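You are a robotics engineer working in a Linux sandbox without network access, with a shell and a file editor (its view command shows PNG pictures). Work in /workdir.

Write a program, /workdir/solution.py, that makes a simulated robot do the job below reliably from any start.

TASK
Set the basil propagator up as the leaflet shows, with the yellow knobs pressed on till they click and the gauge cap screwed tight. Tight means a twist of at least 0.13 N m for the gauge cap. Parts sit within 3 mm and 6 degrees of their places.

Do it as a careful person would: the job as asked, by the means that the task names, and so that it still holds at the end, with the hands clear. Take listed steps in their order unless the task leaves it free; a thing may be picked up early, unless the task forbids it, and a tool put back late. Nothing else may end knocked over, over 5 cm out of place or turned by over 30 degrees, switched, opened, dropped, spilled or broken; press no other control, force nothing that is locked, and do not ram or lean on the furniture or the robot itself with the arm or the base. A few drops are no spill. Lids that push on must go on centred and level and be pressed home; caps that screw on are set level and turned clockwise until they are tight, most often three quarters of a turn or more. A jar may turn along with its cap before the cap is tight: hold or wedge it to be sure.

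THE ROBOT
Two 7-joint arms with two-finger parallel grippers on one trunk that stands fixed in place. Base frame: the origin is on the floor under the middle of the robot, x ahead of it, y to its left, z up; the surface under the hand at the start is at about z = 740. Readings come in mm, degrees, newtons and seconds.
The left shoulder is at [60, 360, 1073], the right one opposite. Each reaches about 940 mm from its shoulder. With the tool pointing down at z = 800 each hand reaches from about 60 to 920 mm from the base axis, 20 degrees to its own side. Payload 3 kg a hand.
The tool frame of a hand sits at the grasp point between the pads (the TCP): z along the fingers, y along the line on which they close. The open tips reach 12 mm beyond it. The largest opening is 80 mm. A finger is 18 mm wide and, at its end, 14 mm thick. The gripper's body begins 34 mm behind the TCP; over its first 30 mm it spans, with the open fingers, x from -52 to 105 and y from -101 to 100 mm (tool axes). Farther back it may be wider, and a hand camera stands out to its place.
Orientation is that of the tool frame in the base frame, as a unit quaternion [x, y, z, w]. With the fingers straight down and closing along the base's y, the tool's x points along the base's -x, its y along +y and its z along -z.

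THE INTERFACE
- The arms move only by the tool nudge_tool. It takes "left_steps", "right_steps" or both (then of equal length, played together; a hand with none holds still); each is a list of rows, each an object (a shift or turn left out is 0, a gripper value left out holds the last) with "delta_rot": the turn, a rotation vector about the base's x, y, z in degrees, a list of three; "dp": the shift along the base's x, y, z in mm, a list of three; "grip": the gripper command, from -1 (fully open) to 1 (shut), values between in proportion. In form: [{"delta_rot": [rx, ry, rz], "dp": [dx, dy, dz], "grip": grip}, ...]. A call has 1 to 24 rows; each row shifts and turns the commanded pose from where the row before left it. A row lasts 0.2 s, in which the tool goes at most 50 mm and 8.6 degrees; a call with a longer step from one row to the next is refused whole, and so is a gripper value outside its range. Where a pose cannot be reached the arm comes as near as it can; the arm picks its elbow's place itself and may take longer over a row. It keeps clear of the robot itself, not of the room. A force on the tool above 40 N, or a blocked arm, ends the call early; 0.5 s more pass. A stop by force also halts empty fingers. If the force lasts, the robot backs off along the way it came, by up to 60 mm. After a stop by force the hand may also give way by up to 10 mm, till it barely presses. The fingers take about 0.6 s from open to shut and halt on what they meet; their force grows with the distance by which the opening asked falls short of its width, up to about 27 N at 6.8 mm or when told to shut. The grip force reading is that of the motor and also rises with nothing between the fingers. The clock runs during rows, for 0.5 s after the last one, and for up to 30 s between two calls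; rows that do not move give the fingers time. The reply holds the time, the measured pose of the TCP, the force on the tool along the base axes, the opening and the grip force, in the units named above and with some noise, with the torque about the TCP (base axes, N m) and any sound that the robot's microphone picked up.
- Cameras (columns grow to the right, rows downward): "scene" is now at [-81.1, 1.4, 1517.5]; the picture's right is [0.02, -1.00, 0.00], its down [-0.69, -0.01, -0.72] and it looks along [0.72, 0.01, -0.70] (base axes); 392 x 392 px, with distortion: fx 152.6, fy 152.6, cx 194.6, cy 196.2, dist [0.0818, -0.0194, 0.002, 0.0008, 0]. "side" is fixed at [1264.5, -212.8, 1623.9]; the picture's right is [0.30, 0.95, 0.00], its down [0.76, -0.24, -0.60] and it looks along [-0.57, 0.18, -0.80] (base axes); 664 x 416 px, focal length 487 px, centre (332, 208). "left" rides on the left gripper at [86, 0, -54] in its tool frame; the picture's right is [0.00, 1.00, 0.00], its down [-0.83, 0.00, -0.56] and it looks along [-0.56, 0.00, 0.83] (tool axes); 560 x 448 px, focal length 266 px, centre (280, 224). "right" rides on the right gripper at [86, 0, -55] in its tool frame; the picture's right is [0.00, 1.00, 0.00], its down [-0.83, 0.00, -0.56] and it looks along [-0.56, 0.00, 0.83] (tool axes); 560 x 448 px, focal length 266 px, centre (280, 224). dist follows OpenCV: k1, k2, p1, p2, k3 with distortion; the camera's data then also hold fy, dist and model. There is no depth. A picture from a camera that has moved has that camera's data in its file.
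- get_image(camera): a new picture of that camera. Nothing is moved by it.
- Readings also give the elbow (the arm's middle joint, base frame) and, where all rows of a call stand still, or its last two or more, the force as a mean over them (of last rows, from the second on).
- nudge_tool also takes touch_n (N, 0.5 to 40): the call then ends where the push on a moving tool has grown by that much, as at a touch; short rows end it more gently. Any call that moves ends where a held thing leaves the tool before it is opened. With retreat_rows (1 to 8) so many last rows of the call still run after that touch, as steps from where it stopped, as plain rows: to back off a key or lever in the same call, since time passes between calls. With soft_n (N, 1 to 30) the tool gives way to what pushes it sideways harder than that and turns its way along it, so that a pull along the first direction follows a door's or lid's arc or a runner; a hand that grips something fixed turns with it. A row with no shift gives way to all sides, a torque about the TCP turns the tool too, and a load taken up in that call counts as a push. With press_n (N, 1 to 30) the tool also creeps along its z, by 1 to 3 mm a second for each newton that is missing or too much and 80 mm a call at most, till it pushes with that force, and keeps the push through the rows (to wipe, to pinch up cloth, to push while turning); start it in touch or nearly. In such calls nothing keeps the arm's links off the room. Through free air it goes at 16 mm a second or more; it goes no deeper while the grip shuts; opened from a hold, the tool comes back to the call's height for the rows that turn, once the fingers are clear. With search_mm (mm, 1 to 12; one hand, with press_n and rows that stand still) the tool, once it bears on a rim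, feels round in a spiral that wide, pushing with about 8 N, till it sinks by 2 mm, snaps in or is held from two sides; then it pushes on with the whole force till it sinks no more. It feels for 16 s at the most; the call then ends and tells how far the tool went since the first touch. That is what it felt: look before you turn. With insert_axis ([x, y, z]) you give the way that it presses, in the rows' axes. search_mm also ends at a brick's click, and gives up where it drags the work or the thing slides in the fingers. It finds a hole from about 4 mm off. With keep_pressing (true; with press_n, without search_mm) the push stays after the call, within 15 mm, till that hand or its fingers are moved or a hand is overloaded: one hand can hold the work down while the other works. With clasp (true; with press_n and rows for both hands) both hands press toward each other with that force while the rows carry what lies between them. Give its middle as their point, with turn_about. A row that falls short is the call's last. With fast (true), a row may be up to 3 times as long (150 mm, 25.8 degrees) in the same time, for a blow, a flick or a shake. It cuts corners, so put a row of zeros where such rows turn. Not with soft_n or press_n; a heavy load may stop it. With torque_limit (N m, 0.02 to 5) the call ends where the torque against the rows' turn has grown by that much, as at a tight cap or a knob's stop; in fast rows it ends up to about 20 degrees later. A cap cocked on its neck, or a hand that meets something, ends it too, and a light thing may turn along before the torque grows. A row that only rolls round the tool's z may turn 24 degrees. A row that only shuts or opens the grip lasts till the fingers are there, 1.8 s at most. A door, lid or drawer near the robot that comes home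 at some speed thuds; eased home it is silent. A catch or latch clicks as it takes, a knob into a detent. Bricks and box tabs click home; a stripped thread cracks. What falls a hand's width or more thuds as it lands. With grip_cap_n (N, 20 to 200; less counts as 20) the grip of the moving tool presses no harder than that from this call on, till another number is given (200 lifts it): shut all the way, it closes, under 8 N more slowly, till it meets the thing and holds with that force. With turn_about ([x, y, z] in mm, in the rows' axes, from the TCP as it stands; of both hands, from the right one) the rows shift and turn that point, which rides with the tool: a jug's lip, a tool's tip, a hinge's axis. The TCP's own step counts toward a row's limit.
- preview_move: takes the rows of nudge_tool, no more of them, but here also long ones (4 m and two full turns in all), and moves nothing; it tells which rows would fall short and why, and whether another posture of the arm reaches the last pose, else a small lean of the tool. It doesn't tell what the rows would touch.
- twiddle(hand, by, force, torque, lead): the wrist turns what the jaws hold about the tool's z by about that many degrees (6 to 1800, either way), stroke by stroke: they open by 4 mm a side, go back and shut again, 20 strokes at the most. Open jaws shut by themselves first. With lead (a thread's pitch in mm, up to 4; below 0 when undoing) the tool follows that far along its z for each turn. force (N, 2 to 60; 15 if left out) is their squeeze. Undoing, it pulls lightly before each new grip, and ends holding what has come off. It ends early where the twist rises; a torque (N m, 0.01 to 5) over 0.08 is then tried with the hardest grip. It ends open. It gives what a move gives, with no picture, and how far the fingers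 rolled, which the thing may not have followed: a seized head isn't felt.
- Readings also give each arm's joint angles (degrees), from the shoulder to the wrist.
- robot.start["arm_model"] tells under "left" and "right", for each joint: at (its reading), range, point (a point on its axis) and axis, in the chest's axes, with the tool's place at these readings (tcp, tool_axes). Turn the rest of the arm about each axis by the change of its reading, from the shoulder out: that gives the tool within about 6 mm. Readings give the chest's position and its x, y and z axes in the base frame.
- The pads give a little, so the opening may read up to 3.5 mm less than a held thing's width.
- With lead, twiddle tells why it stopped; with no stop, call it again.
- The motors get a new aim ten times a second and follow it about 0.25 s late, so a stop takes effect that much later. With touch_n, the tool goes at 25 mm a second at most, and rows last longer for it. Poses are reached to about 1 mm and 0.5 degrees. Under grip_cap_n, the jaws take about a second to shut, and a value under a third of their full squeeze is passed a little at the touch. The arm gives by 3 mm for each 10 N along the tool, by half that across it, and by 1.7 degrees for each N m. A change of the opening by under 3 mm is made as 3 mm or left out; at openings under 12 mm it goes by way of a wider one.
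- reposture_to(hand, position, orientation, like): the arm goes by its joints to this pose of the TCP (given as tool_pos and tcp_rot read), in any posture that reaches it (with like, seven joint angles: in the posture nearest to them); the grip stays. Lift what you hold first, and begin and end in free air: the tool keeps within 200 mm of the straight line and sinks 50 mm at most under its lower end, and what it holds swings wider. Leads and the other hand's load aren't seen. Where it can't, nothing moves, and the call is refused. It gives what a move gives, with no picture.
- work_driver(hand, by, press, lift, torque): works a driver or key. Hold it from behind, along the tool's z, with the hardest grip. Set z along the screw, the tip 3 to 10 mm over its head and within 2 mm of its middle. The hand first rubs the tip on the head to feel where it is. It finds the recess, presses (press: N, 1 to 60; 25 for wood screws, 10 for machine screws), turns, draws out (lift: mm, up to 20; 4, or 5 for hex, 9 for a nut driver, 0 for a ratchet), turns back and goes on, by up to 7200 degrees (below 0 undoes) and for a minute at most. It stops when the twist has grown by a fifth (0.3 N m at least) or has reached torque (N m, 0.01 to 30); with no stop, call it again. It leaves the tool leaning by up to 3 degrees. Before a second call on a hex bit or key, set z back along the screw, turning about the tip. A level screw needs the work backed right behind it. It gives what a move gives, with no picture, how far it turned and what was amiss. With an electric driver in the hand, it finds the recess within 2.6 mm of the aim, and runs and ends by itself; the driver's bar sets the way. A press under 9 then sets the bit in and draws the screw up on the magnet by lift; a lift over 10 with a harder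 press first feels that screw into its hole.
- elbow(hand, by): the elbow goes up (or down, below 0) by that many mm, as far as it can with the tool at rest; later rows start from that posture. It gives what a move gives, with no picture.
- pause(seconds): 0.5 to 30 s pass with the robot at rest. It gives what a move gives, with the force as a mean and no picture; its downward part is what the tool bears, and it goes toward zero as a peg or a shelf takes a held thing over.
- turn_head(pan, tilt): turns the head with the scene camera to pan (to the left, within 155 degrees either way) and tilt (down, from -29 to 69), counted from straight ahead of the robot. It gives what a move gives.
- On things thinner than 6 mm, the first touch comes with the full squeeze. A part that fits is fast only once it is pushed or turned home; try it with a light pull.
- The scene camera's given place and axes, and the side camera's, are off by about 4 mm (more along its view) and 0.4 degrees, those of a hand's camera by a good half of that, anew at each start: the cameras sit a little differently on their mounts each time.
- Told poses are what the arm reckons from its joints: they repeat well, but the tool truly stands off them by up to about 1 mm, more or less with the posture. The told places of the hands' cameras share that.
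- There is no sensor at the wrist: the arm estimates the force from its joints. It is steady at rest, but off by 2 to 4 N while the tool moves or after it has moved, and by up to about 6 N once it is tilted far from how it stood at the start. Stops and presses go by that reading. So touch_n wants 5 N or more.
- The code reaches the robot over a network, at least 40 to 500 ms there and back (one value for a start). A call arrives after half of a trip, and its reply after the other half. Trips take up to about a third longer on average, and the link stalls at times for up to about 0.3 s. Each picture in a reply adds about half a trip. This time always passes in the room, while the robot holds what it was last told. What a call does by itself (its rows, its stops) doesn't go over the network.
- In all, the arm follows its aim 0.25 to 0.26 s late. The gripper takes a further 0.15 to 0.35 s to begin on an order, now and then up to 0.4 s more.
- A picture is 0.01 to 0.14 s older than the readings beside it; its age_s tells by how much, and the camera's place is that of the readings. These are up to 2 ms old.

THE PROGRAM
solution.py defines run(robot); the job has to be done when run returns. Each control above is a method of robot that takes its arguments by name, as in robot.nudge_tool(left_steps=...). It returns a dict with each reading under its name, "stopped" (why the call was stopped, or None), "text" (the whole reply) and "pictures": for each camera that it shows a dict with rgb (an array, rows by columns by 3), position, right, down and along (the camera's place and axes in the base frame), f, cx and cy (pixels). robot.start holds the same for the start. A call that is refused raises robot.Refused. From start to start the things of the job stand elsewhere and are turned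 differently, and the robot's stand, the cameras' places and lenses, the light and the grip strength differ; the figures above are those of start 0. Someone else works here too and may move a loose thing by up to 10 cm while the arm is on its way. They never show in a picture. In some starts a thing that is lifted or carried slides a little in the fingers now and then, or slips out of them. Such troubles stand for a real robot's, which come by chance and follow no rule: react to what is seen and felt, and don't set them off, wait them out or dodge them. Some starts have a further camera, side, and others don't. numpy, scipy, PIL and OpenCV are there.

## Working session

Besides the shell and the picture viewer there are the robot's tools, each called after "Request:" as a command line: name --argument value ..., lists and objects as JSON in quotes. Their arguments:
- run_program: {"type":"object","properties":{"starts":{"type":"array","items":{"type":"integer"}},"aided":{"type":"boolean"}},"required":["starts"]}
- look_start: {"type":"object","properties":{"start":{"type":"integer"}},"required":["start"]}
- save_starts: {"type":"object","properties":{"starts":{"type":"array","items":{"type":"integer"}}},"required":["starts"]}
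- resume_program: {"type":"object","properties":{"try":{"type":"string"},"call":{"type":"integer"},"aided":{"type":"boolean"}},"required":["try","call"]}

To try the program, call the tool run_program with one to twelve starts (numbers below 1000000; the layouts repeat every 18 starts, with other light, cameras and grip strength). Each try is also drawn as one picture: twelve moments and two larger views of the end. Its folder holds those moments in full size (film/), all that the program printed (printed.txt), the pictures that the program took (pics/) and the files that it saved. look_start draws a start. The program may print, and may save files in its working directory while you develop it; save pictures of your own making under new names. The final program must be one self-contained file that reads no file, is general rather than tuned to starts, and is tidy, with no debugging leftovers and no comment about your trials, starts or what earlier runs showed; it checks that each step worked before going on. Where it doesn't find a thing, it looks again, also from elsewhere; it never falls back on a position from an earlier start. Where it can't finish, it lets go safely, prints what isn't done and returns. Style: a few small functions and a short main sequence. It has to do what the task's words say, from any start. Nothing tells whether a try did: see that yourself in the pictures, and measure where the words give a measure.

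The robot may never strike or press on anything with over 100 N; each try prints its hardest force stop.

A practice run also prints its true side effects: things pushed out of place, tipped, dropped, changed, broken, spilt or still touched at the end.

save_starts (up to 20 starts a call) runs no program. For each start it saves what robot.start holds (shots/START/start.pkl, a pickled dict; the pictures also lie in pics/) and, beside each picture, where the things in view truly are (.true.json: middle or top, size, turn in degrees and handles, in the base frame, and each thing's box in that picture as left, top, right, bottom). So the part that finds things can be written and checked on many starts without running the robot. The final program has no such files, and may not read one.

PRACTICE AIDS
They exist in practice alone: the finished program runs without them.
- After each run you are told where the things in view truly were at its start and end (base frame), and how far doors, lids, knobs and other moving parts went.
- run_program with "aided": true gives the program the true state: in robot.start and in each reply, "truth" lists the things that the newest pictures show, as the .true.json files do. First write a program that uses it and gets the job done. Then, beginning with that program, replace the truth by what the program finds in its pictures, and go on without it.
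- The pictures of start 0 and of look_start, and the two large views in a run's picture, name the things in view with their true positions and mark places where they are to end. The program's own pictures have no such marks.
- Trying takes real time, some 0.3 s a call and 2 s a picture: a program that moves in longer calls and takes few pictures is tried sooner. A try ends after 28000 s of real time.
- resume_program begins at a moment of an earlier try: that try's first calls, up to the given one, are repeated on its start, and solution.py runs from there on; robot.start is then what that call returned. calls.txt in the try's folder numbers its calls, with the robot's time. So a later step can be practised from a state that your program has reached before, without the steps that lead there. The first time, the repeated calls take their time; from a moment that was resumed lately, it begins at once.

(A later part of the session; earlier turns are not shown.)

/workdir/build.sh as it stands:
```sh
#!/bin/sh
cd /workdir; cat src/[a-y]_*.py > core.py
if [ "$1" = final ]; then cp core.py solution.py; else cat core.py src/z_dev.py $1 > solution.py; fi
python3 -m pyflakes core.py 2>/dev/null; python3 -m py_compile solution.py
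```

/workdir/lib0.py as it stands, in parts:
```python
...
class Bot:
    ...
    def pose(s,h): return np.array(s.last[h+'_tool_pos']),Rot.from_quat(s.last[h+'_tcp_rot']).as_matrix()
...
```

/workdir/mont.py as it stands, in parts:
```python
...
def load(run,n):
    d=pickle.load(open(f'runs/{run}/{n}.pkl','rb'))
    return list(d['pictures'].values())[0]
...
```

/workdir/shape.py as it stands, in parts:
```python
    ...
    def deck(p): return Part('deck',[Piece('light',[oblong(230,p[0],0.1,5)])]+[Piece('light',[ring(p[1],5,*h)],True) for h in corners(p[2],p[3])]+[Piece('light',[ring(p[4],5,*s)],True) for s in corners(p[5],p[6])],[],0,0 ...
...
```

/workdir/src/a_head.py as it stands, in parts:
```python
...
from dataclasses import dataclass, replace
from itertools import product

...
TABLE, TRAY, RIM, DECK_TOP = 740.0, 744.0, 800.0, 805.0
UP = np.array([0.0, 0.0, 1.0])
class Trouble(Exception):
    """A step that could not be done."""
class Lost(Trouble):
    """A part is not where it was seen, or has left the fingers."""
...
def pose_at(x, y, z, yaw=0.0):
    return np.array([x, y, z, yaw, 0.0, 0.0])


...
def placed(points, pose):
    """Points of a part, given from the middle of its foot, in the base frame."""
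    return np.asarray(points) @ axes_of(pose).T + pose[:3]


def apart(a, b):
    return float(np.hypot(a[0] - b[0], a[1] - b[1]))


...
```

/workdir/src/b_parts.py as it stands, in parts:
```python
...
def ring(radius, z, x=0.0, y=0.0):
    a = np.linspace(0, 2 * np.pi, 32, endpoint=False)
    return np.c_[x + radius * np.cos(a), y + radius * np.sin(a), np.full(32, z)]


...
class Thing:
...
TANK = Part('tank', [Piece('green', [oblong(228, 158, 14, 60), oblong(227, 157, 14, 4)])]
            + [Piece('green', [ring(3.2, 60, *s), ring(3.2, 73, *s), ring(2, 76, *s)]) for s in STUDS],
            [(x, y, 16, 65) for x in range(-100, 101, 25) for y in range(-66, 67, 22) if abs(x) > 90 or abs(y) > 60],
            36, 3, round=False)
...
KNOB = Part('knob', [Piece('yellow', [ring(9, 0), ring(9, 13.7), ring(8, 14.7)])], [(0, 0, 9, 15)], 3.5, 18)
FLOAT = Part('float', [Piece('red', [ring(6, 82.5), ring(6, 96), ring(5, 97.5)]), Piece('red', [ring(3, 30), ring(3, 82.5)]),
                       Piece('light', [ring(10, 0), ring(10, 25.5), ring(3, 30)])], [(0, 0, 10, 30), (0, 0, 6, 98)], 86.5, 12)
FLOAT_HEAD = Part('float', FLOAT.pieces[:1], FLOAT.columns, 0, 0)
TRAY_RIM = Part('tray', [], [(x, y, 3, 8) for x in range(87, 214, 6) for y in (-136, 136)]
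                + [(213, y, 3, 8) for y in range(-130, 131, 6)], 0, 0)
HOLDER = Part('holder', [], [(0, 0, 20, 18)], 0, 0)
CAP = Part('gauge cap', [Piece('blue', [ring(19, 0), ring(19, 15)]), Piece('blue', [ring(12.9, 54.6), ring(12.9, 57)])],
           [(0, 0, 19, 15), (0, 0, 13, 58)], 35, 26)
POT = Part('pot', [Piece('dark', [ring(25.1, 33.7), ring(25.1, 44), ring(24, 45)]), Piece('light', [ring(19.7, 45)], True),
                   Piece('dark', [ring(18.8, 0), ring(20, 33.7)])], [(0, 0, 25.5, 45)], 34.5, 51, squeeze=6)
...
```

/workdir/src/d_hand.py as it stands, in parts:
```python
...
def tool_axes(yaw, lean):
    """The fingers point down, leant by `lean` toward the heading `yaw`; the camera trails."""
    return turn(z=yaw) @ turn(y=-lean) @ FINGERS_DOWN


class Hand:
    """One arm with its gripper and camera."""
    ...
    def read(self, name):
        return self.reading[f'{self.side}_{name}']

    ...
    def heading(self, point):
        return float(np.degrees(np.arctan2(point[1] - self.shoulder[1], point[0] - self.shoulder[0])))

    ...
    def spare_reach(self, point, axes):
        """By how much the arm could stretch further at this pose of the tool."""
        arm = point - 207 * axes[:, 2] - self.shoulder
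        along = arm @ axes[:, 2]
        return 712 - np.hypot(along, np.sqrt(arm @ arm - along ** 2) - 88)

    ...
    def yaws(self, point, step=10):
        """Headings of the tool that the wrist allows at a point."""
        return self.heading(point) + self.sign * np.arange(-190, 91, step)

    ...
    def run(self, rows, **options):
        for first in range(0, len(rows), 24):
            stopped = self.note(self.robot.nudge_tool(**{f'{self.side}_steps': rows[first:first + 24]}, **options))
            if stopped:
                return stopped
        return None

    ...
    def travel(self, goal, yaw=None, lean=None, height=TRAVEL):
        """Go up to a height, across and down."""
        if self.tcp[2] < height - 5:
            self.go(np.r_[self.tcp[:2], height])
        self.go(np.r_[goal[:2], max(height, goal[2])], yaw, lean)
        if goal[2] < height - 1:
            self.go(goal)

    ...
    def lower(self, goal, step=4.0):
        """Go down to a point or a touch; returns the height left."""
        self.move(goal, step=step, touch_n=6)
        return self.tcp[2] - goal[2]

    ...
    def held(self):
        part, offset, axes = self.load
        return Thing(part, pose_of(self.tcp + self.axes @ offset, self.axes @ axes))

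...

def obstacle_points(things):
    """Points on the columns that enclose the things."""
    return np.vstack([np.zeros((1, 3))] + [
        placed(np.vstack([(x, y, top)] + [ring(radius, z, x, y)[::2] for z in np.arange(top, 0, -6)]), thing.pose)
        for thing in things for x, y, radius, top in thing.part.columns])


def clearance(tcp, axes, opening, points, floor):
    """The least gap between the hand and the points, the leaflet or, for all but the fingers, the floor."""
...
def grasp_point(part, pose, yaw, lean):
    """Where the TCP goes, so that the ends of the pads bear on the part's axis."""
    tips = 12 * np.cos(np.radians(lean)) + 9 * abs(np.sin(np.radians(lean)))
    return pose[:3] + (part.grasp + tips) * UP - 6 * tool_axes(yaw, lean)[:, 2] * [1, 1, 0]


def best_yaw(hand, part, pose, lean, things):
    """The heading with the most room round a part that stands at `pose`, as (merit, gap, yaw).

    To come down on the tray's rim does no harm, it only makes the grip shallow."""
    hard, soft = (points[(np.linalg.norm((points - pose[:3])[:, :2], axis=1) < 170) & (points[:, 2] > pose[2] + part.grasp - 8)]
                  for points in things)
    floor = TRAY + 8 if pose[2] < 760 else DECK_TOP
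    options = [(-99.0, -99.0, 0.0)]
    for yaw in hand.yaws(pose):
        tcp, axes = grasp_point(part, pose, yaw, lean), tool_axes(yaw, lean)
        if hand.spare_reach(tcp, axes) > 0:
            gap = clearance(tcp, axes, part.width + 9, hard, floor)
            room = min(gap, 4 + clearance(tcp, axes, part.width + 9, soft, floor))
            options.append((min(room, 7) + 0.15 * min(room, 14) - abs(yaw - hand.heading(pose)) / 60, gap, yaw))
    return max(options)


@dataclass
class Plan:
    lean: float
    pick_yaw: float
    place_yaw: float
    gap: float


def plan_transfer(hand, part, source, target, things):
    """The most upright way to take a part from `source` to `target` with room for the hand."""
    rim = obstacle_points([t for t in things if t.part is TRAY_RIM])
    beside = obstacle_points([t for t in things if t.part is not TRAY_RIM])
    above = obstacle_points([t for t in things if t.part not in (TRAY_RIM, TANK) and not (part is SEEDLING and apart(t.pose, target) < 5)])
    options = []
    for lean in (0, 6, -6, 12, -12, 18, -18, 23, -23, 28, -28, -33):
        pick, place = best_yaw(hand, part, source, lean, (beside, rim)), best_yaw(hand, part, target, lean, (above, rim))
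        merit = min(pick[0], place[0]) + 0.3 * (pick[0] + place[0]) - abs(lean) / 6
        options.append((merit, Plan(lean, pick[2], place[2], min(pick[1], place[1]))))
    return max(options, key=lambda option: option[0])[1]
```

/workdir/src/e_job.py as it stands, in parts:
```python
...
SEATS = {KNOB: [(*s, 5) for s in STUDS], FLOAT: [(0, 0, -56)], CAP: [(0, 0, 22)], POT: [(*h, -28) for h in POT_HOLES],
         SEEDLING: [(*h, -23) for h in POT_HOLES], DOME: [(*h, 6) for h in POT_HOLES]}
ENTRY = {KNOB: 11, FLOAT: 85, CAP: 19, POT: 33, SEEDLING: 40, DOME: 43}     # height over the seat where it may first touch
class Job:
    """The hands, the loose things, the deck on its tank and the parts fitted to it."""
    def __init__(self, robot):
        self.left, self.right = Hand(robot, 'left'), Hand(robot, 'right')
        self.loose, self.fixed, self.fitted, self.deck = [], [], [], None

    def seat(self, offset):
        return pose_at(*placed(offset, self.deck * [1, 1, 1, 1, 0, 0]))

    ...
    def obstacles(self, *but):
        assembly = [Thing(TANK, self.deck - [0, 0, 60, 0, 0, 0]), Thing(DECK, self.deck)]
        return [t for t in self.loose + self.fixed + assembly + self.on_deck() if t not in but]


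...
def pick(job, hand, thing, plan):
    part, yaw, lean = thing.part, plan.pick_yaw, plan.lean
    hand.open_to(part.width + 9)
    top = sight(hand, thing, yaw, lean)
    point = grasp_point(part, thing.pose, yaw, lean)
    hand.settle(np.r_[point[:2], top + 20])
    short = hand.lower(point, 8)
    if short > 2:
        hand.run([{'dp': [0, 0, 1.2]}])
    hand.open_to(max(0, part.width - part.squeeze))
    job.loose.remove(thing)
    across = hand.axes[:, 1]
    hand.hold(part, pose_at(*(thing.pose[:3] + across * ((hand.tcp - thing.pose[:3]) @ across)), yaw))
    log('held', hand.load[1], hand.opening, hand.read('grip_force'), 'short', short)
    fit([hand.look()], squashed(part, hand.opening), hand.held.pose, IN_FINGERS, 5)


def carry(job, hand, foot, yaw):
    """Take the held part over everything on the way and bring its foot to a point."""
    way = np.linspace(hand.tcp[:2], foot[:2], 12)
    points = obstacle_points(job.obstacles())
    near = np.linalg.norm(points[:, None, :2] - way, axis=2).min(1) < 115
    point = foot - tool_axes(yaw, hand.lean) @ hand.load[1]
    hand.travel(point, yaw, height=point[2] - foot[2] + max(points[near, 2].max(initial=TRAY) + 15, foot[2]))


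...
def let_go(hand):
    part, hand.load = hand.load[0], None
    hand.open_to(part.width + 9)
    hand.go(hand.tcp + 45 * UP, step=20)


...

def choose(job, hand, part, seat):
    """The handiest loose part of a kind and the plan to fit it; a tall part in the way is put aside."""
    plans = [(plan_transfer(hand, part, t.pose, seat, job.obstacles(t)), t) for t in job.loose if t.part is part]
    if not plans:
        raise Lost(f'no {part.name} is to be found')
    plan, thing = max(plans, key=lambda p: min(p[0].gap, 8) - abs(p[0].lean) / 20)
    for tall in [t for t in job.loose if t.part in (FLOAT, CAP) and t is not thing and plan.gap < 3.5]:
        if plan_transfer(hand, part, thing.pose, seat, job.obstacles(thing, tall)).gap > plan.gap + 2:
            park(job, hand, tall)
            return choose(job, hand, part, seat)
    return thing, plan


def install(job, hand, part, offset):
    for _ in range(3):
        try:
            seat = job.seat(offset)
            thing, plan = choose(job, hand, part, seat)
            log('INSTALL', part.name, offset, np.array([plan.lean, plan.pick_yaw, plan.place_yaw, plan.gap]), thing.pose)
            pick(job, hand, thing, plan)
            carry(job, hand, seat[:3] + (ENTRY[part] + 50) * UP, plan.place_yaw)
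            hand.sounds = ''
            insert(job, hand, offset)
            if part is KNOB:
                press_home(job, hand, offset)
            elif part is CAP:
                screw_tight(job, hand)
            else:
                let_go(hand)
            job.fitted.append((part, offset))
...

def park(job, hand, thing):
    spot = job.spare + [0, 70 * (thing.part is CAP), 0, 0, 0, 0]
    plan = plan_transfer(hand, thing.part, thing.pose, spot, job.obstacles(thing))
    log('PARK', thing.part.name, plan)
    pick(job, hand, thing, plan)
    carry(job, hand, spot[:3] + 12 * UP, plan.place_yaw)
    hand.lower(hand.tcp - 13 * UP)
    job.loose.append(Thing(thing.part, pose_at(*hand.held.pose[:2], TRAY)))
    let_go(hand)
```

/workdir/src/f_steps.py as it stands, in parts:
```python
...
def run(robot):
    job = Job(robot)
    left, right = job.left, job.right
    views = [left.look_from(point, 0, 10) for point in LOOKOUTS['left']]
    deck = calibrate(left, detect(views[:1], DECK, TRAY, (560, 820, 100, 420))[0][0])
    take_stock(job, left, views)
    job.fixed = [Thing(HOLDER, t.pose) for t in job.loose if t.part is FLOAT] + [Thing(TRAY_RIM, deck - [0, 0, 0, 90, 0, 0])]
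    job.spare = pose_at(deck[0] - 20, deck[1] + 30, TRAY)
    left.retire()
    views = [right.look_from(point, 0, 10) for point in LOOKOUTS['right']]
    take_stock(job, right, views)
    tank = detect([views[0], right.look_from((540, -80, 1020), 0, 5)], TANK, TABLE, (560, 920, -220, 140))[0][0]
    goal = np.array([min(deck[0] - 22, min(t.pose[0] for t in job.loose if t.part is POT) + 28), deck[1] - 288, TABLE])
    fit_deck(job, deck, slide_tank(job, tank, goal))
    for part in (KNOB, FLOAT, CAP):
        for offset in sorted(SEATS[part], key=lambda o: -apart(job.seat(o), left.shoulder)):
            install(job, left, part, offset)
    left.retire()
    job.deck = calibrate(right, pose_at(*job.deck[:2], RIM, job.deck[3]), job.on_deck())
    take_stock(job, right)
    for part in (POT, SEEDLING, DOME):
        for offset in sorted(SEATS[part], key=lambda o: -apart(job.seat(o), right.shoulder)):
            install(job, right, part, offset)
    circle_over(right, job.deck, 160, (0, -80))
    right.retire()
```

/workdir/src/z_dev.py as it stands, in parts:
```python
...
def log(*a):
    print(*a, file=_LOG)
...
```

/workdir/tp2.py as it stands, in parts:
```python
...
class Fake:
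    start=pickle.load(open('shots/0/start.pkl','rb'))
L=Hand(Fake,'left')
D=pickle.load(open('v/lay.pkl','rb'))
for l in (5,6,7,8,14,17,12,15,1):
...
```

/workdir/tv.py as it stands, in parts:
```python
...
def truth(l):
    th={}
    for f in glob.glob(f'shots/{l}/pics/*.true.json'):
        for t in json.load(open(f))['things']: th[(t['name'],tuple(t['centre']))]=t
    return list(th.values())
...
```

View /workdir/v/m.png

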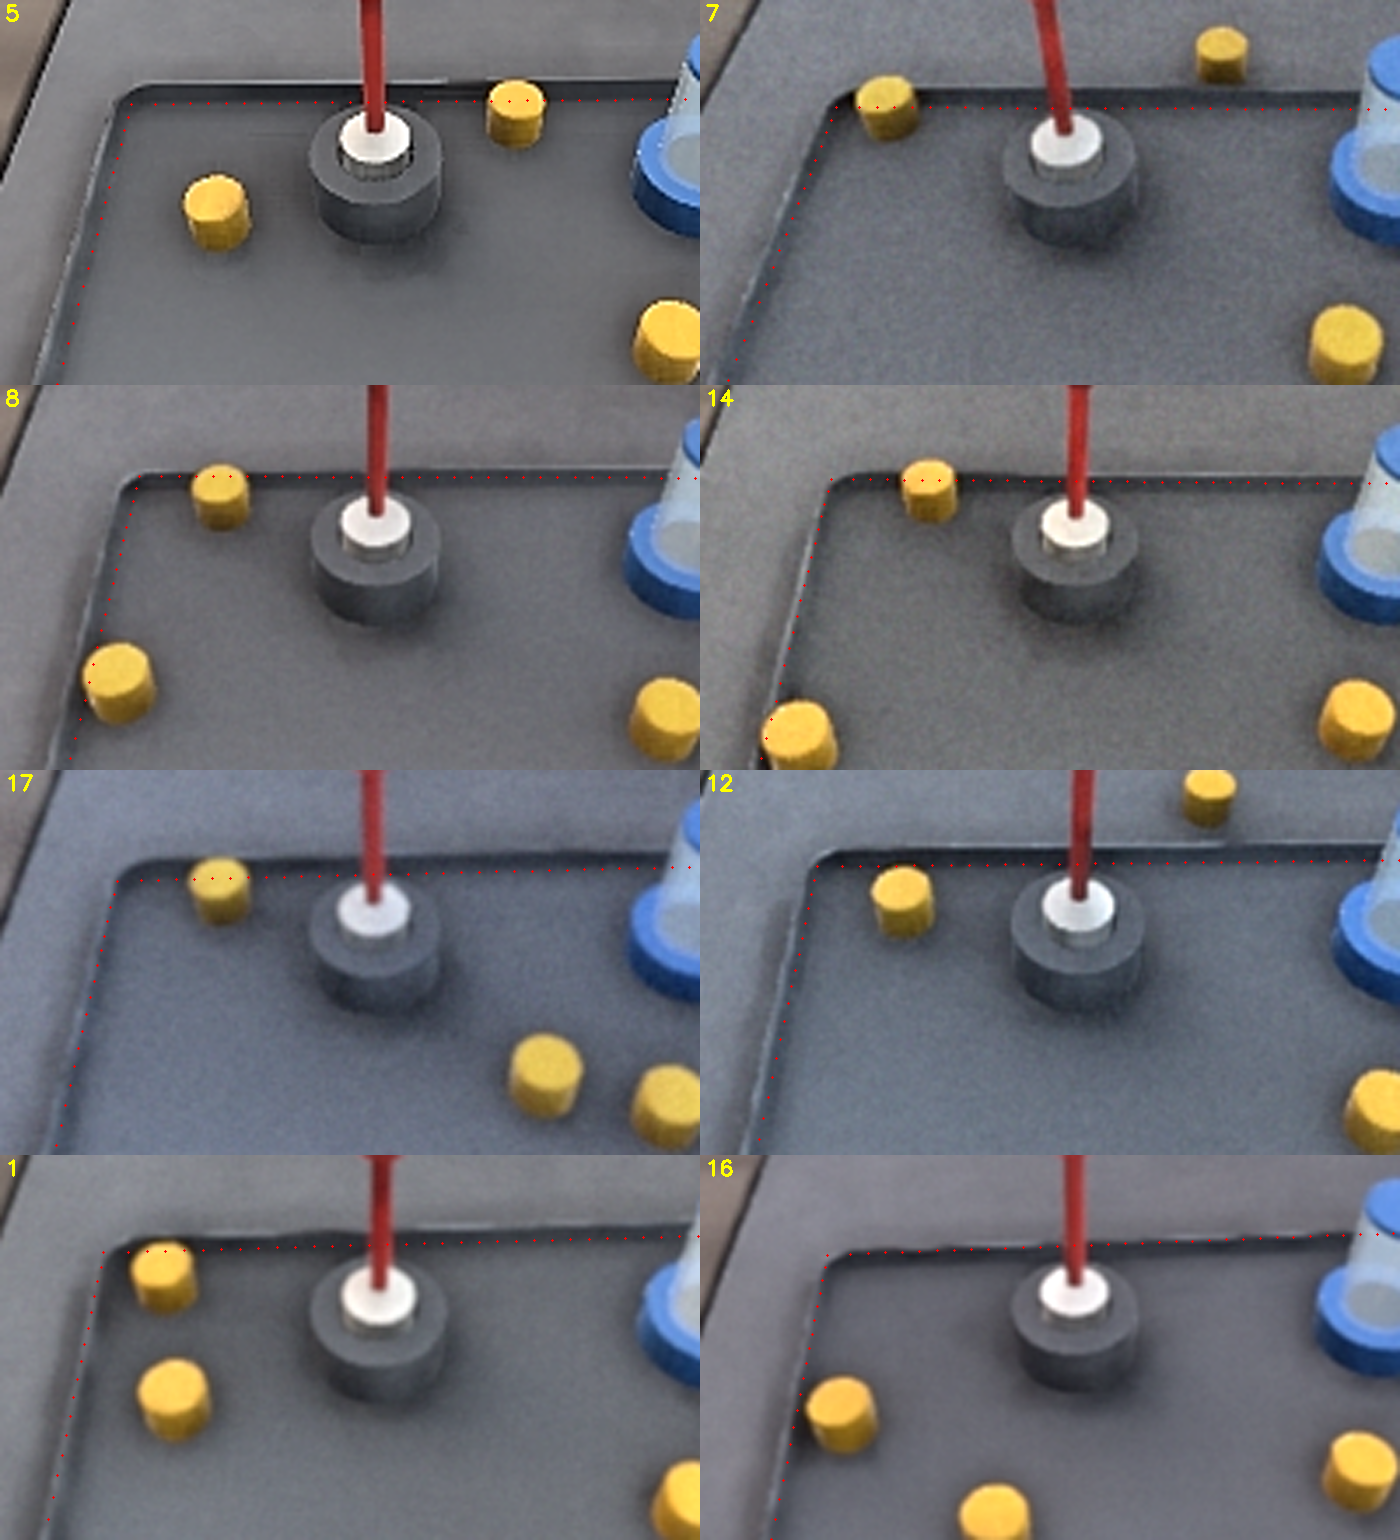

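```bash
cd /workdir; sed -n '179,242p' runs/012*/log.txt | cut -c1-165 | grep -v "^#.*Tz [-0-9.]* w [0-9.]* $"; grep -n "^held" runs/0{08,09,11,12}*/log.txt | head -20
```

```text
INSTALL knob (103, 68, 5) Plan(lean=23, pick_yaw=np.float64(-6.845708807830835), place_yaw=np.float64(-35.05943785751028), gap=np.float64(0.0)) [904.5 258.5 744.    
  look 34 left tcp [830.  247.8 926.8] yaw -8 lean 0 w 21.1
  fit float v[34] -> [830.6 247.9 747.    0.    0.    0. ] d [ 0.2 -0.3  0.   0.   0.   0. ] m 0.79 
  look 35 left tcp [830.5 248.1 883.1] yaw -8 lean 0 w 21.1
  fit float v[34, 35] -> [832.5 247.6 743.8   0.    0.    0. ] d [ 1.9 -0.3 -3.2  0.   0.   0. ] m 0.81 
  look 36 left tcp [832.4 247.8 843.6] yaw -8 lean 0 w 11.2
  fit float v[36] -> [832.8 247.6 743.8   0.    0.    0. ] d [0.3 0.  0.  0.  0.  0. ] m 0.78 
held [-0.  -0.1 99.8] 11.2 short 0.28775343495624384
  look 37 left tcp [633.4 221.3 855. ] yaw -14 lean 0 w 11.2
  fit float v[37] -> [633.6 222.1 755.6  -5.1   0.1   0.1] d [-0.1  0.2  0.4  0.  -0.3  0.1] m 0.93 
  look 38 left tcp [633.5 221.8 885.8] yaw -14 lean 0 w 21.1
  fit float v[38] -> [633.6 221.1 741.3  -5.2   0.   -0.3] d [-0.3 -0.1 -0.4  0.   0.1 -0.4] m 0.96 
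Plan(lean=23, pick_yaw=np.float64(-26.845708807830835), place_yaw=np.float64(-35.05943785751028), gap=np.float64(13.515502642004478))
  look 39 left tcp [901.7 259.5 909.9] yaw -27 lean 23 w 27.2
  fit knob v[39] -> [907.  258.8 744.    0.    0.    0. ] d [2.5 0.3 0.  0.  0.  0. ] m 0.98 
  look 40 left tcp [905.4 259.4 797. ] yaw -27 lean 23 w 27.2
  fit knob v[39, 40] -> [909.7 257.4 738.8   0.    0.    0. ] d [ 2.7 -1.4 -5.2  0.   0.   0. ] m 0.96 
  look 41 left tcp [907.4 258.8 756.8] yaw -27 lean 23 w 17.3
  fit knob v[41] -> [911.5 258.9 738.8   0.    0.    0. ] d [1.9 1.5 0.  0.  0.  0. ] m 0.74 
held [ 3.8  1.9 18. ] 17.3 short -0.16579261005165336
  look 42 left tcp [558.1   7.7 845.9] yaw -35 lean 23 w 17.3
  fit knob v[42] -> [561.2   6.3 827.8  -8.3   2.   -1.1] d [-0.8 -1.  -0.1  0.   1.6 -1.7] m 0.79 
  fit deck v[42] -> [628.9 -88.8 801.2  90.8   0.   -0. ] d [-2.2  5.4  1.4 -0.1  0.   0. ] m 0.77 
  fit stud v[42] -> [558.4  10.6 806.2   0.    0.    0. ] d [-1.1 -2.7  0.   0.   0.   0. ] m 0.76 
#206 274.5 nudge l n7 {'touch_n': 6} [555.2, 11.8, 832.8] F [0.4, 1.3, 1.4] Tz -0.24 w 17.3 stopped in row 5 (left hand): the force on the tool changed by as much as
short [-0.1 -0.2  8.5]
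  look 43 left tcp [555.2  11.7 832.8] yaw -35 lean 23 w 17.3
pressed [ 1.  -1.  -4.5]
#212 282.8 nudge l n4  [555.1, 12.2, 862.3] F [1.0, 1.5, 0.3] Tz -0.17 w 27.5 heard: thud, thud
  look 44 left tcp [555.1  12.  862. ] yaw -35 lean 23 w 27.5
  fit deck v[44] -> [630.3 -91.1 801.7  90.5   0.   -0. ] d [ 1.3 -2.4  0.5 -0.2  0.   0. ] m 0.81 
  fit knob v[44] -> [561.3  11.2 806.7   0.    0.    0. ] d [0. 0. 0. 0. 0. 0.] m 0.00 
runs/009_start1/log.txt:90:held [-0.   0.5 13.4] 16.6
runs/009_start1/log.txt:143:held [ 0.8  0.6 12.8] 17.0
runs/009_start1/log.txt:199:held [ 1.3  0.8 20.6] 16.6
runs/009_start1/log.txt:253:held [-0.5  0.1 19.9] 16.6
runs/012_start9/log.txt:85:held [ 3.9  0.2 17.1] 16.7 short -0.09343101060755998
runs/012_start9/log.txt:120:held [ 0.2 -0.6 15.8] 16.7 short 0.1634387078211148
runs/012_start9/log.txt:154:held [ 0.2  0.  15.3] 17.3 short -0.3212492391540991
runs/012_start9/log.txt:194:held [-0.  -0.1 99.8] 11.2 short 0.28775343495624384
runs/012_start9/log.txt:223:held [ 3.8  1.9 18. ] 17.3 short -0.16579261005165336
runs/012_start9/log.txt:257:held [-0.8  0.3 99. ] 11.2 short -0.4778709285392324
runs/012_start9/log.txt:288:held [ 3.4 -0.2 48.5] 26.9 short -0.2916906948172482
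runs/012_start9/log.txt:361:held [ 0.9 -0.6 46.9] 47.9 short -0.30601533446633766
runs/012_start9/log.txt:395:held [-0.4  0.3 46.5] 46.9 short -0.8768491152837896
runs/012_start9/log.txt:428:held [-0.3  0.  47.8] 47.6 short 0.6369930080021504
runs/012_start9/log.txt:460:held [ 4.2 -0.6 46.9] 46.9 short -1.0893998793417268
runs/012_start9/log.txt:498:held [-3.2  1.7 55.9] 16.7 short 0.19501562287439356
runs/012_start9/log.txt:532:held [-2.5  2.7 55.6] 15.0 short -0.11786271583321195
runs/012_start9/log.txt:563:held [-3.2 -1.9 55.5] 16.3 short -0.28585933105728145
runs/012_start9/log.txt:596:held [-0.6 -2.1 55.3] 14.3 short -0.2690942865905299
```

```bash
cd /workdir; python3 - <<'E'
p='src/b_parts.py'; s=open(p).read()
s=s.replace("""[(x, y, 3, 8) for x in range(87, 214, 6) for y in (-136, 136)]
                + [(213, y, 3, 8) for y in range(-130, 131, 6)]""","""[(x, y, 2.5, 8) for x in range(86, 225, 6) for y in (-138, 138)]
                + [(224, y, 2.5, 8) for y in range(-132, 133, 6)]""")
open(p,'w').write(s)
p='src/d_hand.py'; s=open(p).read()
i=s.index('def best_yaw'); 
s=s[:i]+'''def best_yaw(hand, part, pose, lean, things):
    """The heading with the most room round a part that stands at `pose`, as (merit, gap, yaw).

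    To come down on the tray's rim does no harm, it only makes the grip shallow."""
    things = [t for t in things if not (t.part is POT and apart(t.pose, pose) < 5 or t.part is TANK and pose[2] > RIM - 40)]
    hard, soft = (obstacle_points([t for t in things if (t.part is TRAY_RIM) == rim], pose) for rim in (False, True))
    floor = TRAY + 8 if pose[2] < 760 else DECK_TOP
    options = [(-99.0, -99.0, 0.0)]
    for yaw in hand.yaws(pose):
        tcp, axes = grasp_point(part, pose, yaw, lean), tool_axes(yaw, lean)
        if hand.spare_reach(tcp, axes) > 0:
            gap = clearance(tcp, axes, part.width + 9, hard, floor)
            room = min(gap, 4 + clearance(tcp, axes, part.width + 9, soft, floor))
            options.append((min(room, 7) + 0.15 * min(room, 14) - abs(yaw - hand.heading(pose)) / 60, gap, yaw))
    return max(options)


@dataclass(order=True)
class Plan:
    merit: float
    gap: float
    lean: float
    pick_yaw: float
    place_yaw: float


def plan_transfer(hand, part, source, target, things):
    """The most upright way to take a part from `source` to `target` with room for the hand."""
    plans = []
    for lean in (0, 6, -6, 12, -12, 18, -18, 23, 28):
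        pick, place = (best_yaw(hand, part, pose, lean, things) for pose in (source, target))
        merit = min(pick[0], place[0]) + 0.3 * (pick[0] + place[0]) - abs(lean) / 6
        plans.append(Plan(merit, min(pick[1], place[1]), lean, pick[2], place[2]))
    return max(plans)


'''
s=s.replace('''def obstacle_points(things):
    """Points on the columns that enclose the things."""
    return np.vstack([np.zeros((1, 3))] + [
        placed(np.vstack([(x, y, top)] + [ring(radius, z, x, y)[::2] for z in np.arange(top, 0, -6)]), thing.pose)
        for thing in things for x, y, radius, top in thing.part.columns])
''','''@cache
def hull_points(part):
    """Points on the columns that enclose a part."""
    return np.vstack([ring(r, z, x, y)[::2] for x, y, radius, top in part.columns
                      for r, z in [(radius / 3, top)] + [(radius, z) for z in np.arange(top, 0, -6)]])


def obstacle_points(things, near, within=170):
    points = np.vstack([np.zeros((0, 3))] + [placed(hull_points(thing.part), thing.pose) for thing in things])
    return points[np.linalg.norm(points[:, :2] - near[:2], axis=1) < within]
''')
open(p,'w').write(s)
p='src/a_head.py'; s=open(p).read()
s=s.replace("from itertools","from functools import cache\nfrom itertools")
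open(p,'w').write(s)

p='src/e_job.py'; s=open(p).read()
s=s.replace('''    way = np.linspace(hand.tcp[:2], foot[:2], 12)
    points = obstacle_points(job.obstacles())
    near = np.linalg.norm(points[:, None, :2] - way, axis=2).min(1) < 115
    point = foot - tool_axes(yaw, hand.lean) @ hand.load[1]
    hand.travel(point, yaw, height=point[2] - foot[2] + max(points[near, 2].max(initial=TRAY) + 15, foot[2]))
''','''    top = max(obstacle_points(job.obstacles(), spot, 115)[:, 2].max(initial=TRAY) for spot in np.linspace(hand.tcp, foot, 12))
    point = foot - tool_axes(yaw, hand.lean) @ hand.load[1]
    hand.travel(point, yaw, height=point[2] + max(top + 15 - foot[2], 0))
''')
s=s.replace("        hand.run([{'dp': [0, 0, 1.2]}])","        hand.run([{'dp': [0, 0, 0.7]}])")
s=s.replace("""IN_FINGERS, 5)


def carry""","""IN_FINGERS, 5)
    job.spots.append(thing.pose * [1, 1, 0, 0, 0, 0] + pose_at(0, 0, TRAY)) if hand is job.right else None
    return short < 3.5


def carry""")
s=s.replace("self.loose, self.fixed, self.fitted, self.deck = [], [], [], None","self.loose, self.fixed, self.fitted, self.spots, self.deck = [], [], [], [], None")
i=s.index('def choose'); j=s.index('def install')
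s=s[:i]+'''def free_spot(job, hand):
    """The place on a tray with the most room to stand a part on."""
    things = [t for t in job.obstacles() if t.part is not TRAY_RIM]
    return max(job.spots, key=lambda spot: np.linalg.norm(obstacle_points(things, spot)[:, :2] - spot[:2], axis=1).min(initial=130)
               - apart(spot, hand.shoulder) / 2)


def put_down(job, hand):
    part, spot = hand.held.part, free_spot(job, hand)
    carry(job, hand, spot[:3] + 12 * UP, best_yaw(hand, part, spot, hand.lean, job.obstacles())[2])
    hand.lower(hand.tcp - 12.5 * UP)
    job.loose.append(Thing(part, pose_at(*hand.held.pose[:2], TRAY)))
    let_go(hand)


def fetch(job, hand, part, seat):
    """Take the handiest loose part of a kind; returns the heading with which to fit it.

    A tall part in the way is put aside; one that gives only a shallow grip is put down and taken anew."""
    for _ in range(5):
        plans = {t: plan_transfer(hand, part, t.pose, seat, job.obstacles(t)) for t in job.loose if t.part is part}
        if not plans:
            raise Lost(f'no {part.name} is to be found')
        thing = max(plans, key=plans.get)
        plan = plans[thing]
        tall = sorted((t for t in job.loose if t.part in (FLOAT, CAP) and t is not thing), key=lambda t: apart(t.pose, thing.pose))
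        if (plan.gap < 4 or plan.lean > 18) and plan_transfer(hand, part, thing.pose, seat, job.obstacles(thing, *tall)).merit > plan.merit + 2:
            thing = tall[0]
            plan = plan_transfer(hand, thing.part, thing.pose, free_spot(job, hand), job.obstacles(thing))
        log('FETCH', thing.part.name, np.array([plan.lean, plan.pick_yaw, plan.place_yaw, plan.gap]), thing.pose[:3])
        if pick(job, hand, thing, plan) and thing.part is part:
            return plan.place_yaw
        put_down(job, hand)
    raise Trouble(f'the {part.name} gives no good grip')


'''+s[j:]
s=s.replace('''            thing, plan = choose(job, hand, part, seat)
            log('INSTALL', part.name, offset, np.array([plan.lean, plan.pick_yaw, plan.place_yaw, plan.gap]), thing.pose)
            pick(job, hand, thing, plan)
            carry(job, hand, seat[:3] + (ENTRY[part] + 50) * UP, plan.place_yaw)
''','''            log('INSTALL', part.name, offset)
            yaw = fetch(job, hand, part, seat)
            carry(job, hand, seat[:3] + (ENTRY[part] + 50) * UP, yaw)
''')
s=s[:s.index('def park')]
open(p,'w').write(s)
p='src/f_steps.py'; s=open(p).read()
s=s.replace("    job.spare = pose_at(deck[0] - 20, deck[1] + 30, TRAY)\n","    job.spots = [pose_at(deck[0] + x, deck[1] + y, TRAY) for x in (-40, 30) for y in (-30, 35, 100)]\n")
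open(p,'w').write(s)
E
./build.sh; cat > tp.py <<'E'
from tv import *
import os,core
class Fake:
    start=pickle.load(open('shots/0/start.pkl','rb'))
L=Hand(Fake,'left');R=Hand(Fake,'right')
D=pickle.load(open('v/lay.pkl','rb'))
core.log=lambda *a:None
for l in range(18):
    kn,fl,cap=D[l]
    T=truth(l); d=[t for t in T if 'deck' in t['name']][0]; dk=d['centre']; pt=min([t['centre'] for t in T if 'pot' in t['name']])
    job=Job(Fake); job.deck=pose_at(min(dk[0]-22,pt[0]+28),dk[1]-288,800,90)
    job.spots = [pose_at(dk[0] + x, dk[1] + y, TRAY) for x in (-40, 30) for y in (-30, 35, 100)]
    job.fixed=[Thing(HOLDER,fl),Thing(TRAY_RIM,pose_at(*dk[:2],744,d['yaw']+90))]
    job.loose=[Thing(KNOB,k) for k in kn]+[Thing(FLOAT,fl),Thing(CAP,cap)]
    out=[]; H=[]
    def pick(job,hand,t,P):
        part=t.part; job.loose.remove(t); H.append(part)
        rim=clearance(grasp_point(part,t.pose,P.pick_yaw,P.lean),tool_axes(P.pick_yaw,P.lean),part.width+9,obstacle_points(job.fixed[1:],t.pose),0)
        out.append(f'{part.name[0]} l{P.lean} y{P.pick_yaw:.0f}/{P.place_yaw:.0f} g{P.gap:.0f}'+(f' RIM{rim:.0f}' if rim<3 else '')); return True
    def put_down(job,hand):
        sp=free_spot(job,hand); out[-1]+=f' PARK{(sp[:2]-dk[:2]).astype(int)}'; job.loose.append(Thing(H[-1],sp))
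    core.pick=pick; core.put_down=put_down; t0=time.time()
    for part in (KNOB,FLOAT,CAP):
        for o in sorted(SEATS[part], key=lambda o: -apart(job.seat(o), L.shoulder)):
            fetch(job,L,part,job.seat(o)); job.fitted.append((part,o))
    print(l,' | '.join(out),f'{time.time()-t0:.0f}s')
E
python3 tp.py
```

```text
0 k l6 y-2/-35 g16 | k l0 y22/-21 g10 | k l0 y-6/-41 g10 RIM0 | g l6 y-39/3 g23 PARK[-40 100] | k l6 y45/-26 g11 | f l0 y-2/-31 g2 | g l0 y3/-31 g15 8s
1 k l6 y-6/-39 g19 | k l6 y-12/-46 g10 | k l0 y70/-26 g9 | k l0 y20/-31 g11 RIM0 | f l0 y-5/-36 g2 | g l0 y-12/-36 g15 6s
2 k l12 y-3/-38 g21 | k l0 y-6/-45 g16 | k l6 y-12/-25 g10 | k l18 y10/-31 g7 | f l0 y-5/-35 g2 | g l6 y-12/-35 g15 5s
3 k l0 y-13/-36 g14 | k l0 y22/-22 g9 | k l6 y-14/-43 g8 | k l0 y84/-27 g23 | f l0 y-2/-32 g2 | g l6 y-9/-32 g15 6s
4 k l0 y-12/-37 g15 | k l0 y-46/-22 g13 | k l0 y-95/-43 g15 | k l0 y23/-28 g10 | f l0 y-1/-33 g2 | g l0 y-8/-33 g15 3s
5 k l6 y-15/-38 g15 | k l6 y-10/-44 g10 | k l6 y-30/-24 g7 | f l0 y-4/-1 g50 PARK[-40 100] | g l6 y-11/-14 g18 PARK[-40 -30] | k l12 y-7/-30 g4 RIM0 | f l0 y-1/-34 g2 | g l0 y-14/-34 g15 6s
6 k l18 y-15/-31 g22 | k l0 y-10/-47 g17 | k l6 y-39/-28 g9 | f l0 y-9/-6 g50 PARK[-40 100] | g l6 y-16/-19 g17 PARK[-40 -30] | k l6 y-42/-34 g8 | f l0 y-6/-38 g2 | g l0 y-19/-38 g15 7s
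7 k l6 y-12/-35 g14 | k l0 y22/-21 g11 | f l0 y-1/3 g50 PARK[-40 100] | k l12 y3/-41 g17 RIM0 | g l6 y-9/-10 g19 PARK[-40 -30] | k l23 y-4/-26 g9 | f l0 y3/-31 g2 | g l0 y-10/-31 g15 6s
8 k l12 y-11/-38 g17 | k l0 y-5/-45 g16 | k l0 y1/-25 g9 RIM0 | f l0 y-5/-2 g50 PARK[-40 100] | k l12 y-1/-31 g6 RIM1 | f l0 y-2/-35 g2 | g l6 y-12/-35 g15 5s
9 k l18 y-15/-31 g16 | k l0 y-9/-48 g12 | k l6 y13/-29 g8 | f l0 y-8/-7 g50 PARK[-40 100] | k l23 y3/-35 g12 | f l0 y-7/-39 g2 | g l6 y-15/-39 g15 5s
10 k l0 y-12/-36 g13 | k l0 y-13/-22 g8 | k l0 y23/-43 g8 | f l0 y-1/-3 g50 PARK[-40  35] | k l18 y-1/-27 g10 | f l0 y-3/-32 g2 | g l0 y-8/-32 g15 6s
11 k l6 y-6/-38 g15 | k l0 y19/-44 g9 | k l0 y-35/-24 g8 | k l0 y-90/-30 g5 | f l0 y-5/-34 g2 | g l0 y-12/-34 g15 7s
12 k l12 y-12/-39 g16 | k l0 y-6/-45 g16 | k l6 y39/-26 g5 RIM0 | g l6 y-32/-2 g15 PARK[-40 100] | f l0 y-5/-15 g50 PARK[-40 -30] | k l23 y2/-31 g15 | f l0 y-15/-35 g2 | g l0 y-2/-35 g15 6s
13 k l6 y-6/-39 g18 | k l6 y-12/-46 g9 | k l0 y-90/-26 g11 | f l0 y-5/-3 g50 PARK[-40 100] | k l18 y3/-32 g8 RIM1 | f l0 y-3/-36 g2 | g l0 y-12/-36 g15 6s
14 k l6 y-16/-39 g14 | k l6 y-11/-46 g9 | k l0 y0/-26 g27 RIM0 | f l6 y-5/-2 g50 PARK[-40 100] | k l23 y8/-31 g7 RIM2 | f l0 y-2/-36 g2 | g l6 y-12/-36 g15 5s
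15 k l6 y-6/-39 g19 | k l12 y-11/-46 g16 | k l6 y30/-26 g5 RIM0 | f l0 y-5/-2 g50 PARK[-40 100] | k l18 y8/-32 g13 RIM1 | f l0 y-2/-36 g2 | g l6 y-12/-36 g15 5s
16 k l12 y-3/-38 g22 | k l0 y-5/-45 g15 | k l6 y-11/-25 g9 | k l0 y-89/-31 g14 RIM3 | f l0 y-4/-35 g2 | g l6 y-11/-35 g15 5s
17 k l12 y-5/-38 g20 | k l0 y-88/-44 g10 | k l6 y-11/-24 g10 | f l0 y-4/-1 g50 PARK[-40 100] | k l6 y-0/-30 g5 RIM3 | f l0 y-1/-34 g2 | g l6 y-11/-34 g15 6s
```

Request:
run_program --starts '[203,205,212,210]' --aided true

```text
start 203: the program ran to its end; ended at 770 s after 489 calls; force stops 1, the hardest at 40 N; side effects: herb pot0 is still touched; picture: runs/016_start203/film.png
truly, at the start (base frame, mm): propagator tank middle [779.0, -45.0, 778.0], turned -70.0 degrees; planting deck middle [667.0, 253.0, 758.0], turned -89.0 degrees; level float middle [846.0, 306.0, 796.0], turned -89.0 degrees; seedling pot middle [611.0, -273.0, 766.0], turned -86.0 degrees; basil seedling middle [618.0, -355.0, 780.0], turned -176.0 degrees; clear dome middle [624.0, -440.0, 776.0], turned -86.0 degrees; seedling pot middle [689.0, -267.0, 766.0], turned -86.0 degrees; basil seedling middle [696.0, -349.0, 780.0], turned -141.0 degrees; clear dome middle [702.0, -434.0, 776.0], turned -86.0 degrees; seedling pot middle [767.0, -261.0, 766.0], turned -86.0 degrees; basil seedling middle [773.0, -343.0, 780.0], turned -106.0 degrees; clear dome middle [780.0, -428.0, 776.0], turned -86.0 degrees; seedling pot middle [845.0, -255.0, 766.0], turned -86.0 degrees; basil seedling middle [851.0, -337.0, 780.0], turned -71.0 degrees; clear dome middle [858.0, -422.0, 776.0], turned -86.0 degrees; locking knob middle [874.0, 260.0, 751.0], turned 114.0 degrees
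truly, at the end (base frame, mm): propagator tank middle [642.0, -40.0, 778.0], turned -91.0 degrees; planting deck middle [643.0, -41.0, 814.0], turned -91.0 degrees; level float middle [643.0, -40.0, 793.0], turned -121.0 degrees; seedling pot middle [684.0, 6.0, 839.0], turned -22.0 degrees; basil seedling middle [618.0, -355.0, 780.0], turned -176.0 degrees; clear dome middle [624.0, -440.0, 776.0], turned -86.0 degrees; seedling pot middle [689.0, -267.0, 766.0], turned -86.0 degrees; basil seedling middle [696.0, -349.0, 780.0], turned -141.0 degrees; clear dome middle [702.0, -434.0, 776.0], turned -86.0 degrees; seedling pot middle [767.0, -261.0, 766.0], turned -86.0 degrees; basil seedling middle [773.0, -343.0, 780.0], turned -106.0 degrees; clear dome middle [780.0, -428.0, 776.0], turned -86.0 degrees; seedling pot middle [684.0, 10.0, 795.0], turned -111.0 degrees; basil seedling middle [851.0, -337.0, 780.0], turned -71.0 degrees; clear dome middle [858.0, -422.0, 776.0], turned -86.0 degrees; locking knob middle [577.0, 65.0, 814.0], turned 85.0 degrees
LOST 666.2 the pot slipped out of the fingers [680.   16.1 841.4]
CRASH <run_path>.Trouble: the pot does not go into its place

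start 205: the program ran to its end; ended at 1189 s after 801 calls; force stops 0; side effects: herb plug0 broken; herb plug2 broken; herb plug3 broken; picture: runs/016_start205/film.png
truly, at the start (base frame, mm): propagator tank middle [716.0, 17.0, 778.0], turned -176.0 degrees; planting deck middle [670.0, 291.0, 758.0], turned -90.0 degrees; level float middle [850.0, 341.0, 796.0], turned -90.0 degrees; seedling pot middle [621.0, -201.0, 766.0], turned -95.0 degrees; basil seedling middle [614.0, -283.0, 780.0], turned 175.0 degrees; clear dome middle [607.0, -368.0, 776.0], turned -95.0 degrees; seedling pot middle [699.0, -208.0, 766.0], turned -95.0 degrees; basil seedling middle [692.0, -290.0, 780.0], turned -150.0 degrees; clear dome middle [685.0, -374.0, 776.0], turned -95.0 degrees; seedling pot middle [777.0, -214.0, 766.0], turned -95.0 degrees; basil seedling middle [770.0, -296.0, 780.0], turned -115.0 degrees; clear dome middle [762.0, -381.0, 776.0], turned -95.0 degrees; seedling pot middle [854.0, -221.0, 766.0], turned -95.0 degrees; basil seedling middle [847.0, -303.0, 780.0], turned -80.0 degrees; clear dome middle [840.0, -387.0, 776.0], turned -95.0 degrees; locking knob middle [882.0, 407.0, 751.0], turned 48.0 degrees
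truly, at the end (base frame, mm): propagator tank middle [646.0, 0.0, 778.0], turned -88.0 degrees; planting deck middle [646.0, -1.0, 814.0], turned -88.0 degrees; level float middle [646.0, 1.0, 793.0], turned -113.0 degrees; seedling pot middle [690.0, -53.0, 794.0], turned -175.0 degrees; basil seedling middle [686.0, 53.0, 811.0], turned 180.0 degrees; clear dome middle [685.0, 52.0, 838.0], turned -61.0 degrees; seedling pot middle [686.0, 53.0, 794.0], turned -73.0 degrees; basil seedling middle [690.0, -53.0, 811.0], turned -170.0 degrees; clear dome middle [689.0, -54.0, 838.0], turned -67.0 degrees; seedling pot middle [603.0, 50.0, 794.0], turned -9.0 degrees; basil seedling middle [770.0, -297.0, 780.0], turned -117.0 degrees; clear dome middle [603.0, 49.0, 838.0], turned -56.0 degrees; seedling pot middle [607.0, -56.0, 794.0], turned -126.0 degrees; basil seedling middle [607.0, -57.0, 811.0], turned -75.0 degrees; clear dome middle [607.0, -57.0, 838.0], turned -63.0 degrees; locking knob middle [582.0, -106.0, 814.0], turned 9.0 degrees
LOST 254.0 the knob slipped out of the fingers [881.2 407.9 764.2]
LOST 374.2 the knob slipped out of the fingers [912.1 294.  765.6]

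start 212: the program ran to its end; ended at 1041 s after 708 calls; force stops 0; side effects: herb plug1 broken; herb plug2 broken; herb plug3 broken; picture: runs/016_start212/film.png
truly, at the start (base frame, mm): propagator tank middle [694.0, -78.0, 778.0], turned 9.0 degrees; planting deck middle [681.0, 241.0, 758.0], turned -91.0 degrees; level float middle [862.0, 288.0, 796.0], turned -91.0 degrees; seedling pot middle [601.0, -262.0, 766.0], turned -91.0 degrees; basil seedling middle [599.0, -344.0, 780.0], turned 179.0 degrees; clear dome middle [597.0, -429.0, 776.0], turned -91.0 degrees; seedling pot middle [679.0, -264.0, 766.0], turned -91.0 degrees; basil seedling middle [677.0, -346.0, 780.0], turned -146.0 degrees; clear dome middle [675.0, -431.0, 776.0], turned -91.0 degrees; seedling pot middle [757.0, -266.0, 766.0], turned -91.0 degrees; basil seedling middle [755.0, -348.0, 780.0], turned -111.0 degrees; clear dome middle [753.0, -433.0, 776.0], turned -91.0 degrees; seedling pot middle [835.0, -268.0, 766.0], turned -91.0 degrees; basil seedling middle [833.0, -350.0, 780.0], turned -76.0 degrees; clear dome middle [831.0, -435.0, 776.0], turned -91.0 degrees; locking knob middle [896.0, 338.0, 751.0], turned -57.0 degrees
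truly, at the end (base frame, mm): propagator tank middle [628.0, -44.0, 778.0], turned 90.0 degrees; planting deck middle [629.0, -44.0, 814.0], turned -90.0 degrees; level float middle [628.0, -45.0, 793.0], turned -98.0 degrees; seedling pot middle [670.0, -96.0, 794.0], turned -63.0 degrees; basil seedling middle [670.0, -97.0, 811.0], turned -159.0 degrees; clear dome middle [588.0, -97.0, 838.0], turned -58.0 degrees; seedling pot middle [588.0, 9.0, 794.0], turned -105.0 degrees; basil seedling middle [669.0, 9.0, 811.0], turned -115.0 degrees; clear dome middle [588.0, 9.0, 838.0], turned -50.0 degrees; seedling pot middle [588.0, -96.0, 794.0], turned -73.0 degrees; basil seedling middle [587.0, 9.0, 811.0], turned -76.0 degrees; clear dome middle [669.0, -96.0, 838.0], turned -69.0 degrees; seedling pot middle [669.0, 10.0, 794.0], turned -100.0 degrees; basil seedling middle [833.0, -349.0, 780.0], turned -80.0 degrees; clear dome middle [669.0, 9.0, 838.0], turned -55.0 degrees; locking knob middle [840.0, 675.0, 749.0], turned 23.0 degrees
LOST 275.6 the float is not where it was seen [845.1 289.2 910.5]
LOST 292.1 no knob is to be found [753.8 299.8 942.6]
LOST 305.5 no knob is to be found [754.3 299.7 941.3]
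SKIPPED knob
LOST 369.2 no gauge cap is to be found [627.1 -43.3 889.2]
LOST 384.7 no gauge cap is to be found [754.3 299.4 942. ]
LOST 397.9 no gauge cap is to be found [754.1 300.  941.3]
SKIPPED gauge cap
LOST 877.8 the dome slipped out of the fingers [ 753.5 -432.   806.8]

start 210: the program ran to its end; ended at 1128 s after 747 calls; force stops 0; side effects: herb plug1 broken; herb plug3 broken; picture: runs/016_start210/film.png
truly, at the start (base frame, mm): propagator tank middle [838.0, -54.0, 778.0], turned -100.0 degrees; planting deck middle [659.0, 237.0, 758.0], turned -89.0 degrees; level float middle [838.0, 290.0, 796.0], turned -89.0 degrees; seedling pot middle [620.0, -258.0, 766.0], turned -92.0 degrees; basil seedling middle [617.0, -340.0, 780.0], turned 178.0 degrees; clear dome middle [615.0, -425.0, 776.0], turned -92.0 degrees; seedling pot middle [698.0, -261.0, 766.0], turned -92.0 degrees; basil seedling middle [695.0, -343.0, 780.0], turned -147.0 degrees; clear dome middle [693.0, -428.0, 776.0], turned -92.0 degrees; seedling pot middle [776.0, -263.0, 766.0], turned -92.0 degrees; basil seedling middle [773.0, -345.0, 780.0], turned -112.0 degrees; clear dome middle [771.0, -430.0, 776.0], turned -92.0 degrees; seedling pot middle [854.0, -266.0, 766.0], turned -92.0 degrees; basil seedling middle [851.0, -348.0, 780.0], turned -77.0 degrees; clear dome middle [849.0, -433.0, 776.0], turned -92.0 degrees; locking knob middle [910.0, 240.0, 747.0], turned -78.0 degrees
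truly, at the end (base frame, mm): propagator tank middle [637.0, -41.0, 778.0], turned -90.0 degrees; planting deck middle [637.0, -41.0, 814.0], turned -90.0 degrees; level float middle [638.0, -41.0, 793.0], turned -119.0 degrees; seedling pot middle [677.0, 12.0, 794.0], turned -31.0 degrees; basil seedling middle [676.0, 11.0, 811.0], turned -172.0 degrees; clear dome middle [596.0, -93.0, 838.0], turned -59.0 degrees; seedling pot middle [597.0, 12.0, 794.0], turned -65.0 degrees; basil seedling middle [696.0, -343.0, 780.0], turned -146.0 degrees; clear dome middle [596.0, 13.0, 838.0], turned -51.0 degrees; seedling pot middle [677.0, -94.0, 794.0], turned -118.0 degrees; basil seedling middle [598.0, 12.0, 811.0], turned -27.0 degrees; clear dome middle [677.0, -94.0, 838.0], turned -62.0 degrees; seedling pot middle [596.0, -94.0, 794.0], turned -69.0 degrees; basil seedling middle [851.0, -347.0, 780.0], turned -75.0 degrees; clear dome middle [677.0, 12.0, 838.0], turned -56.0 degrees; locking knob middle [570.0, 62.0, 814.0], turned -110.0 degrees
```

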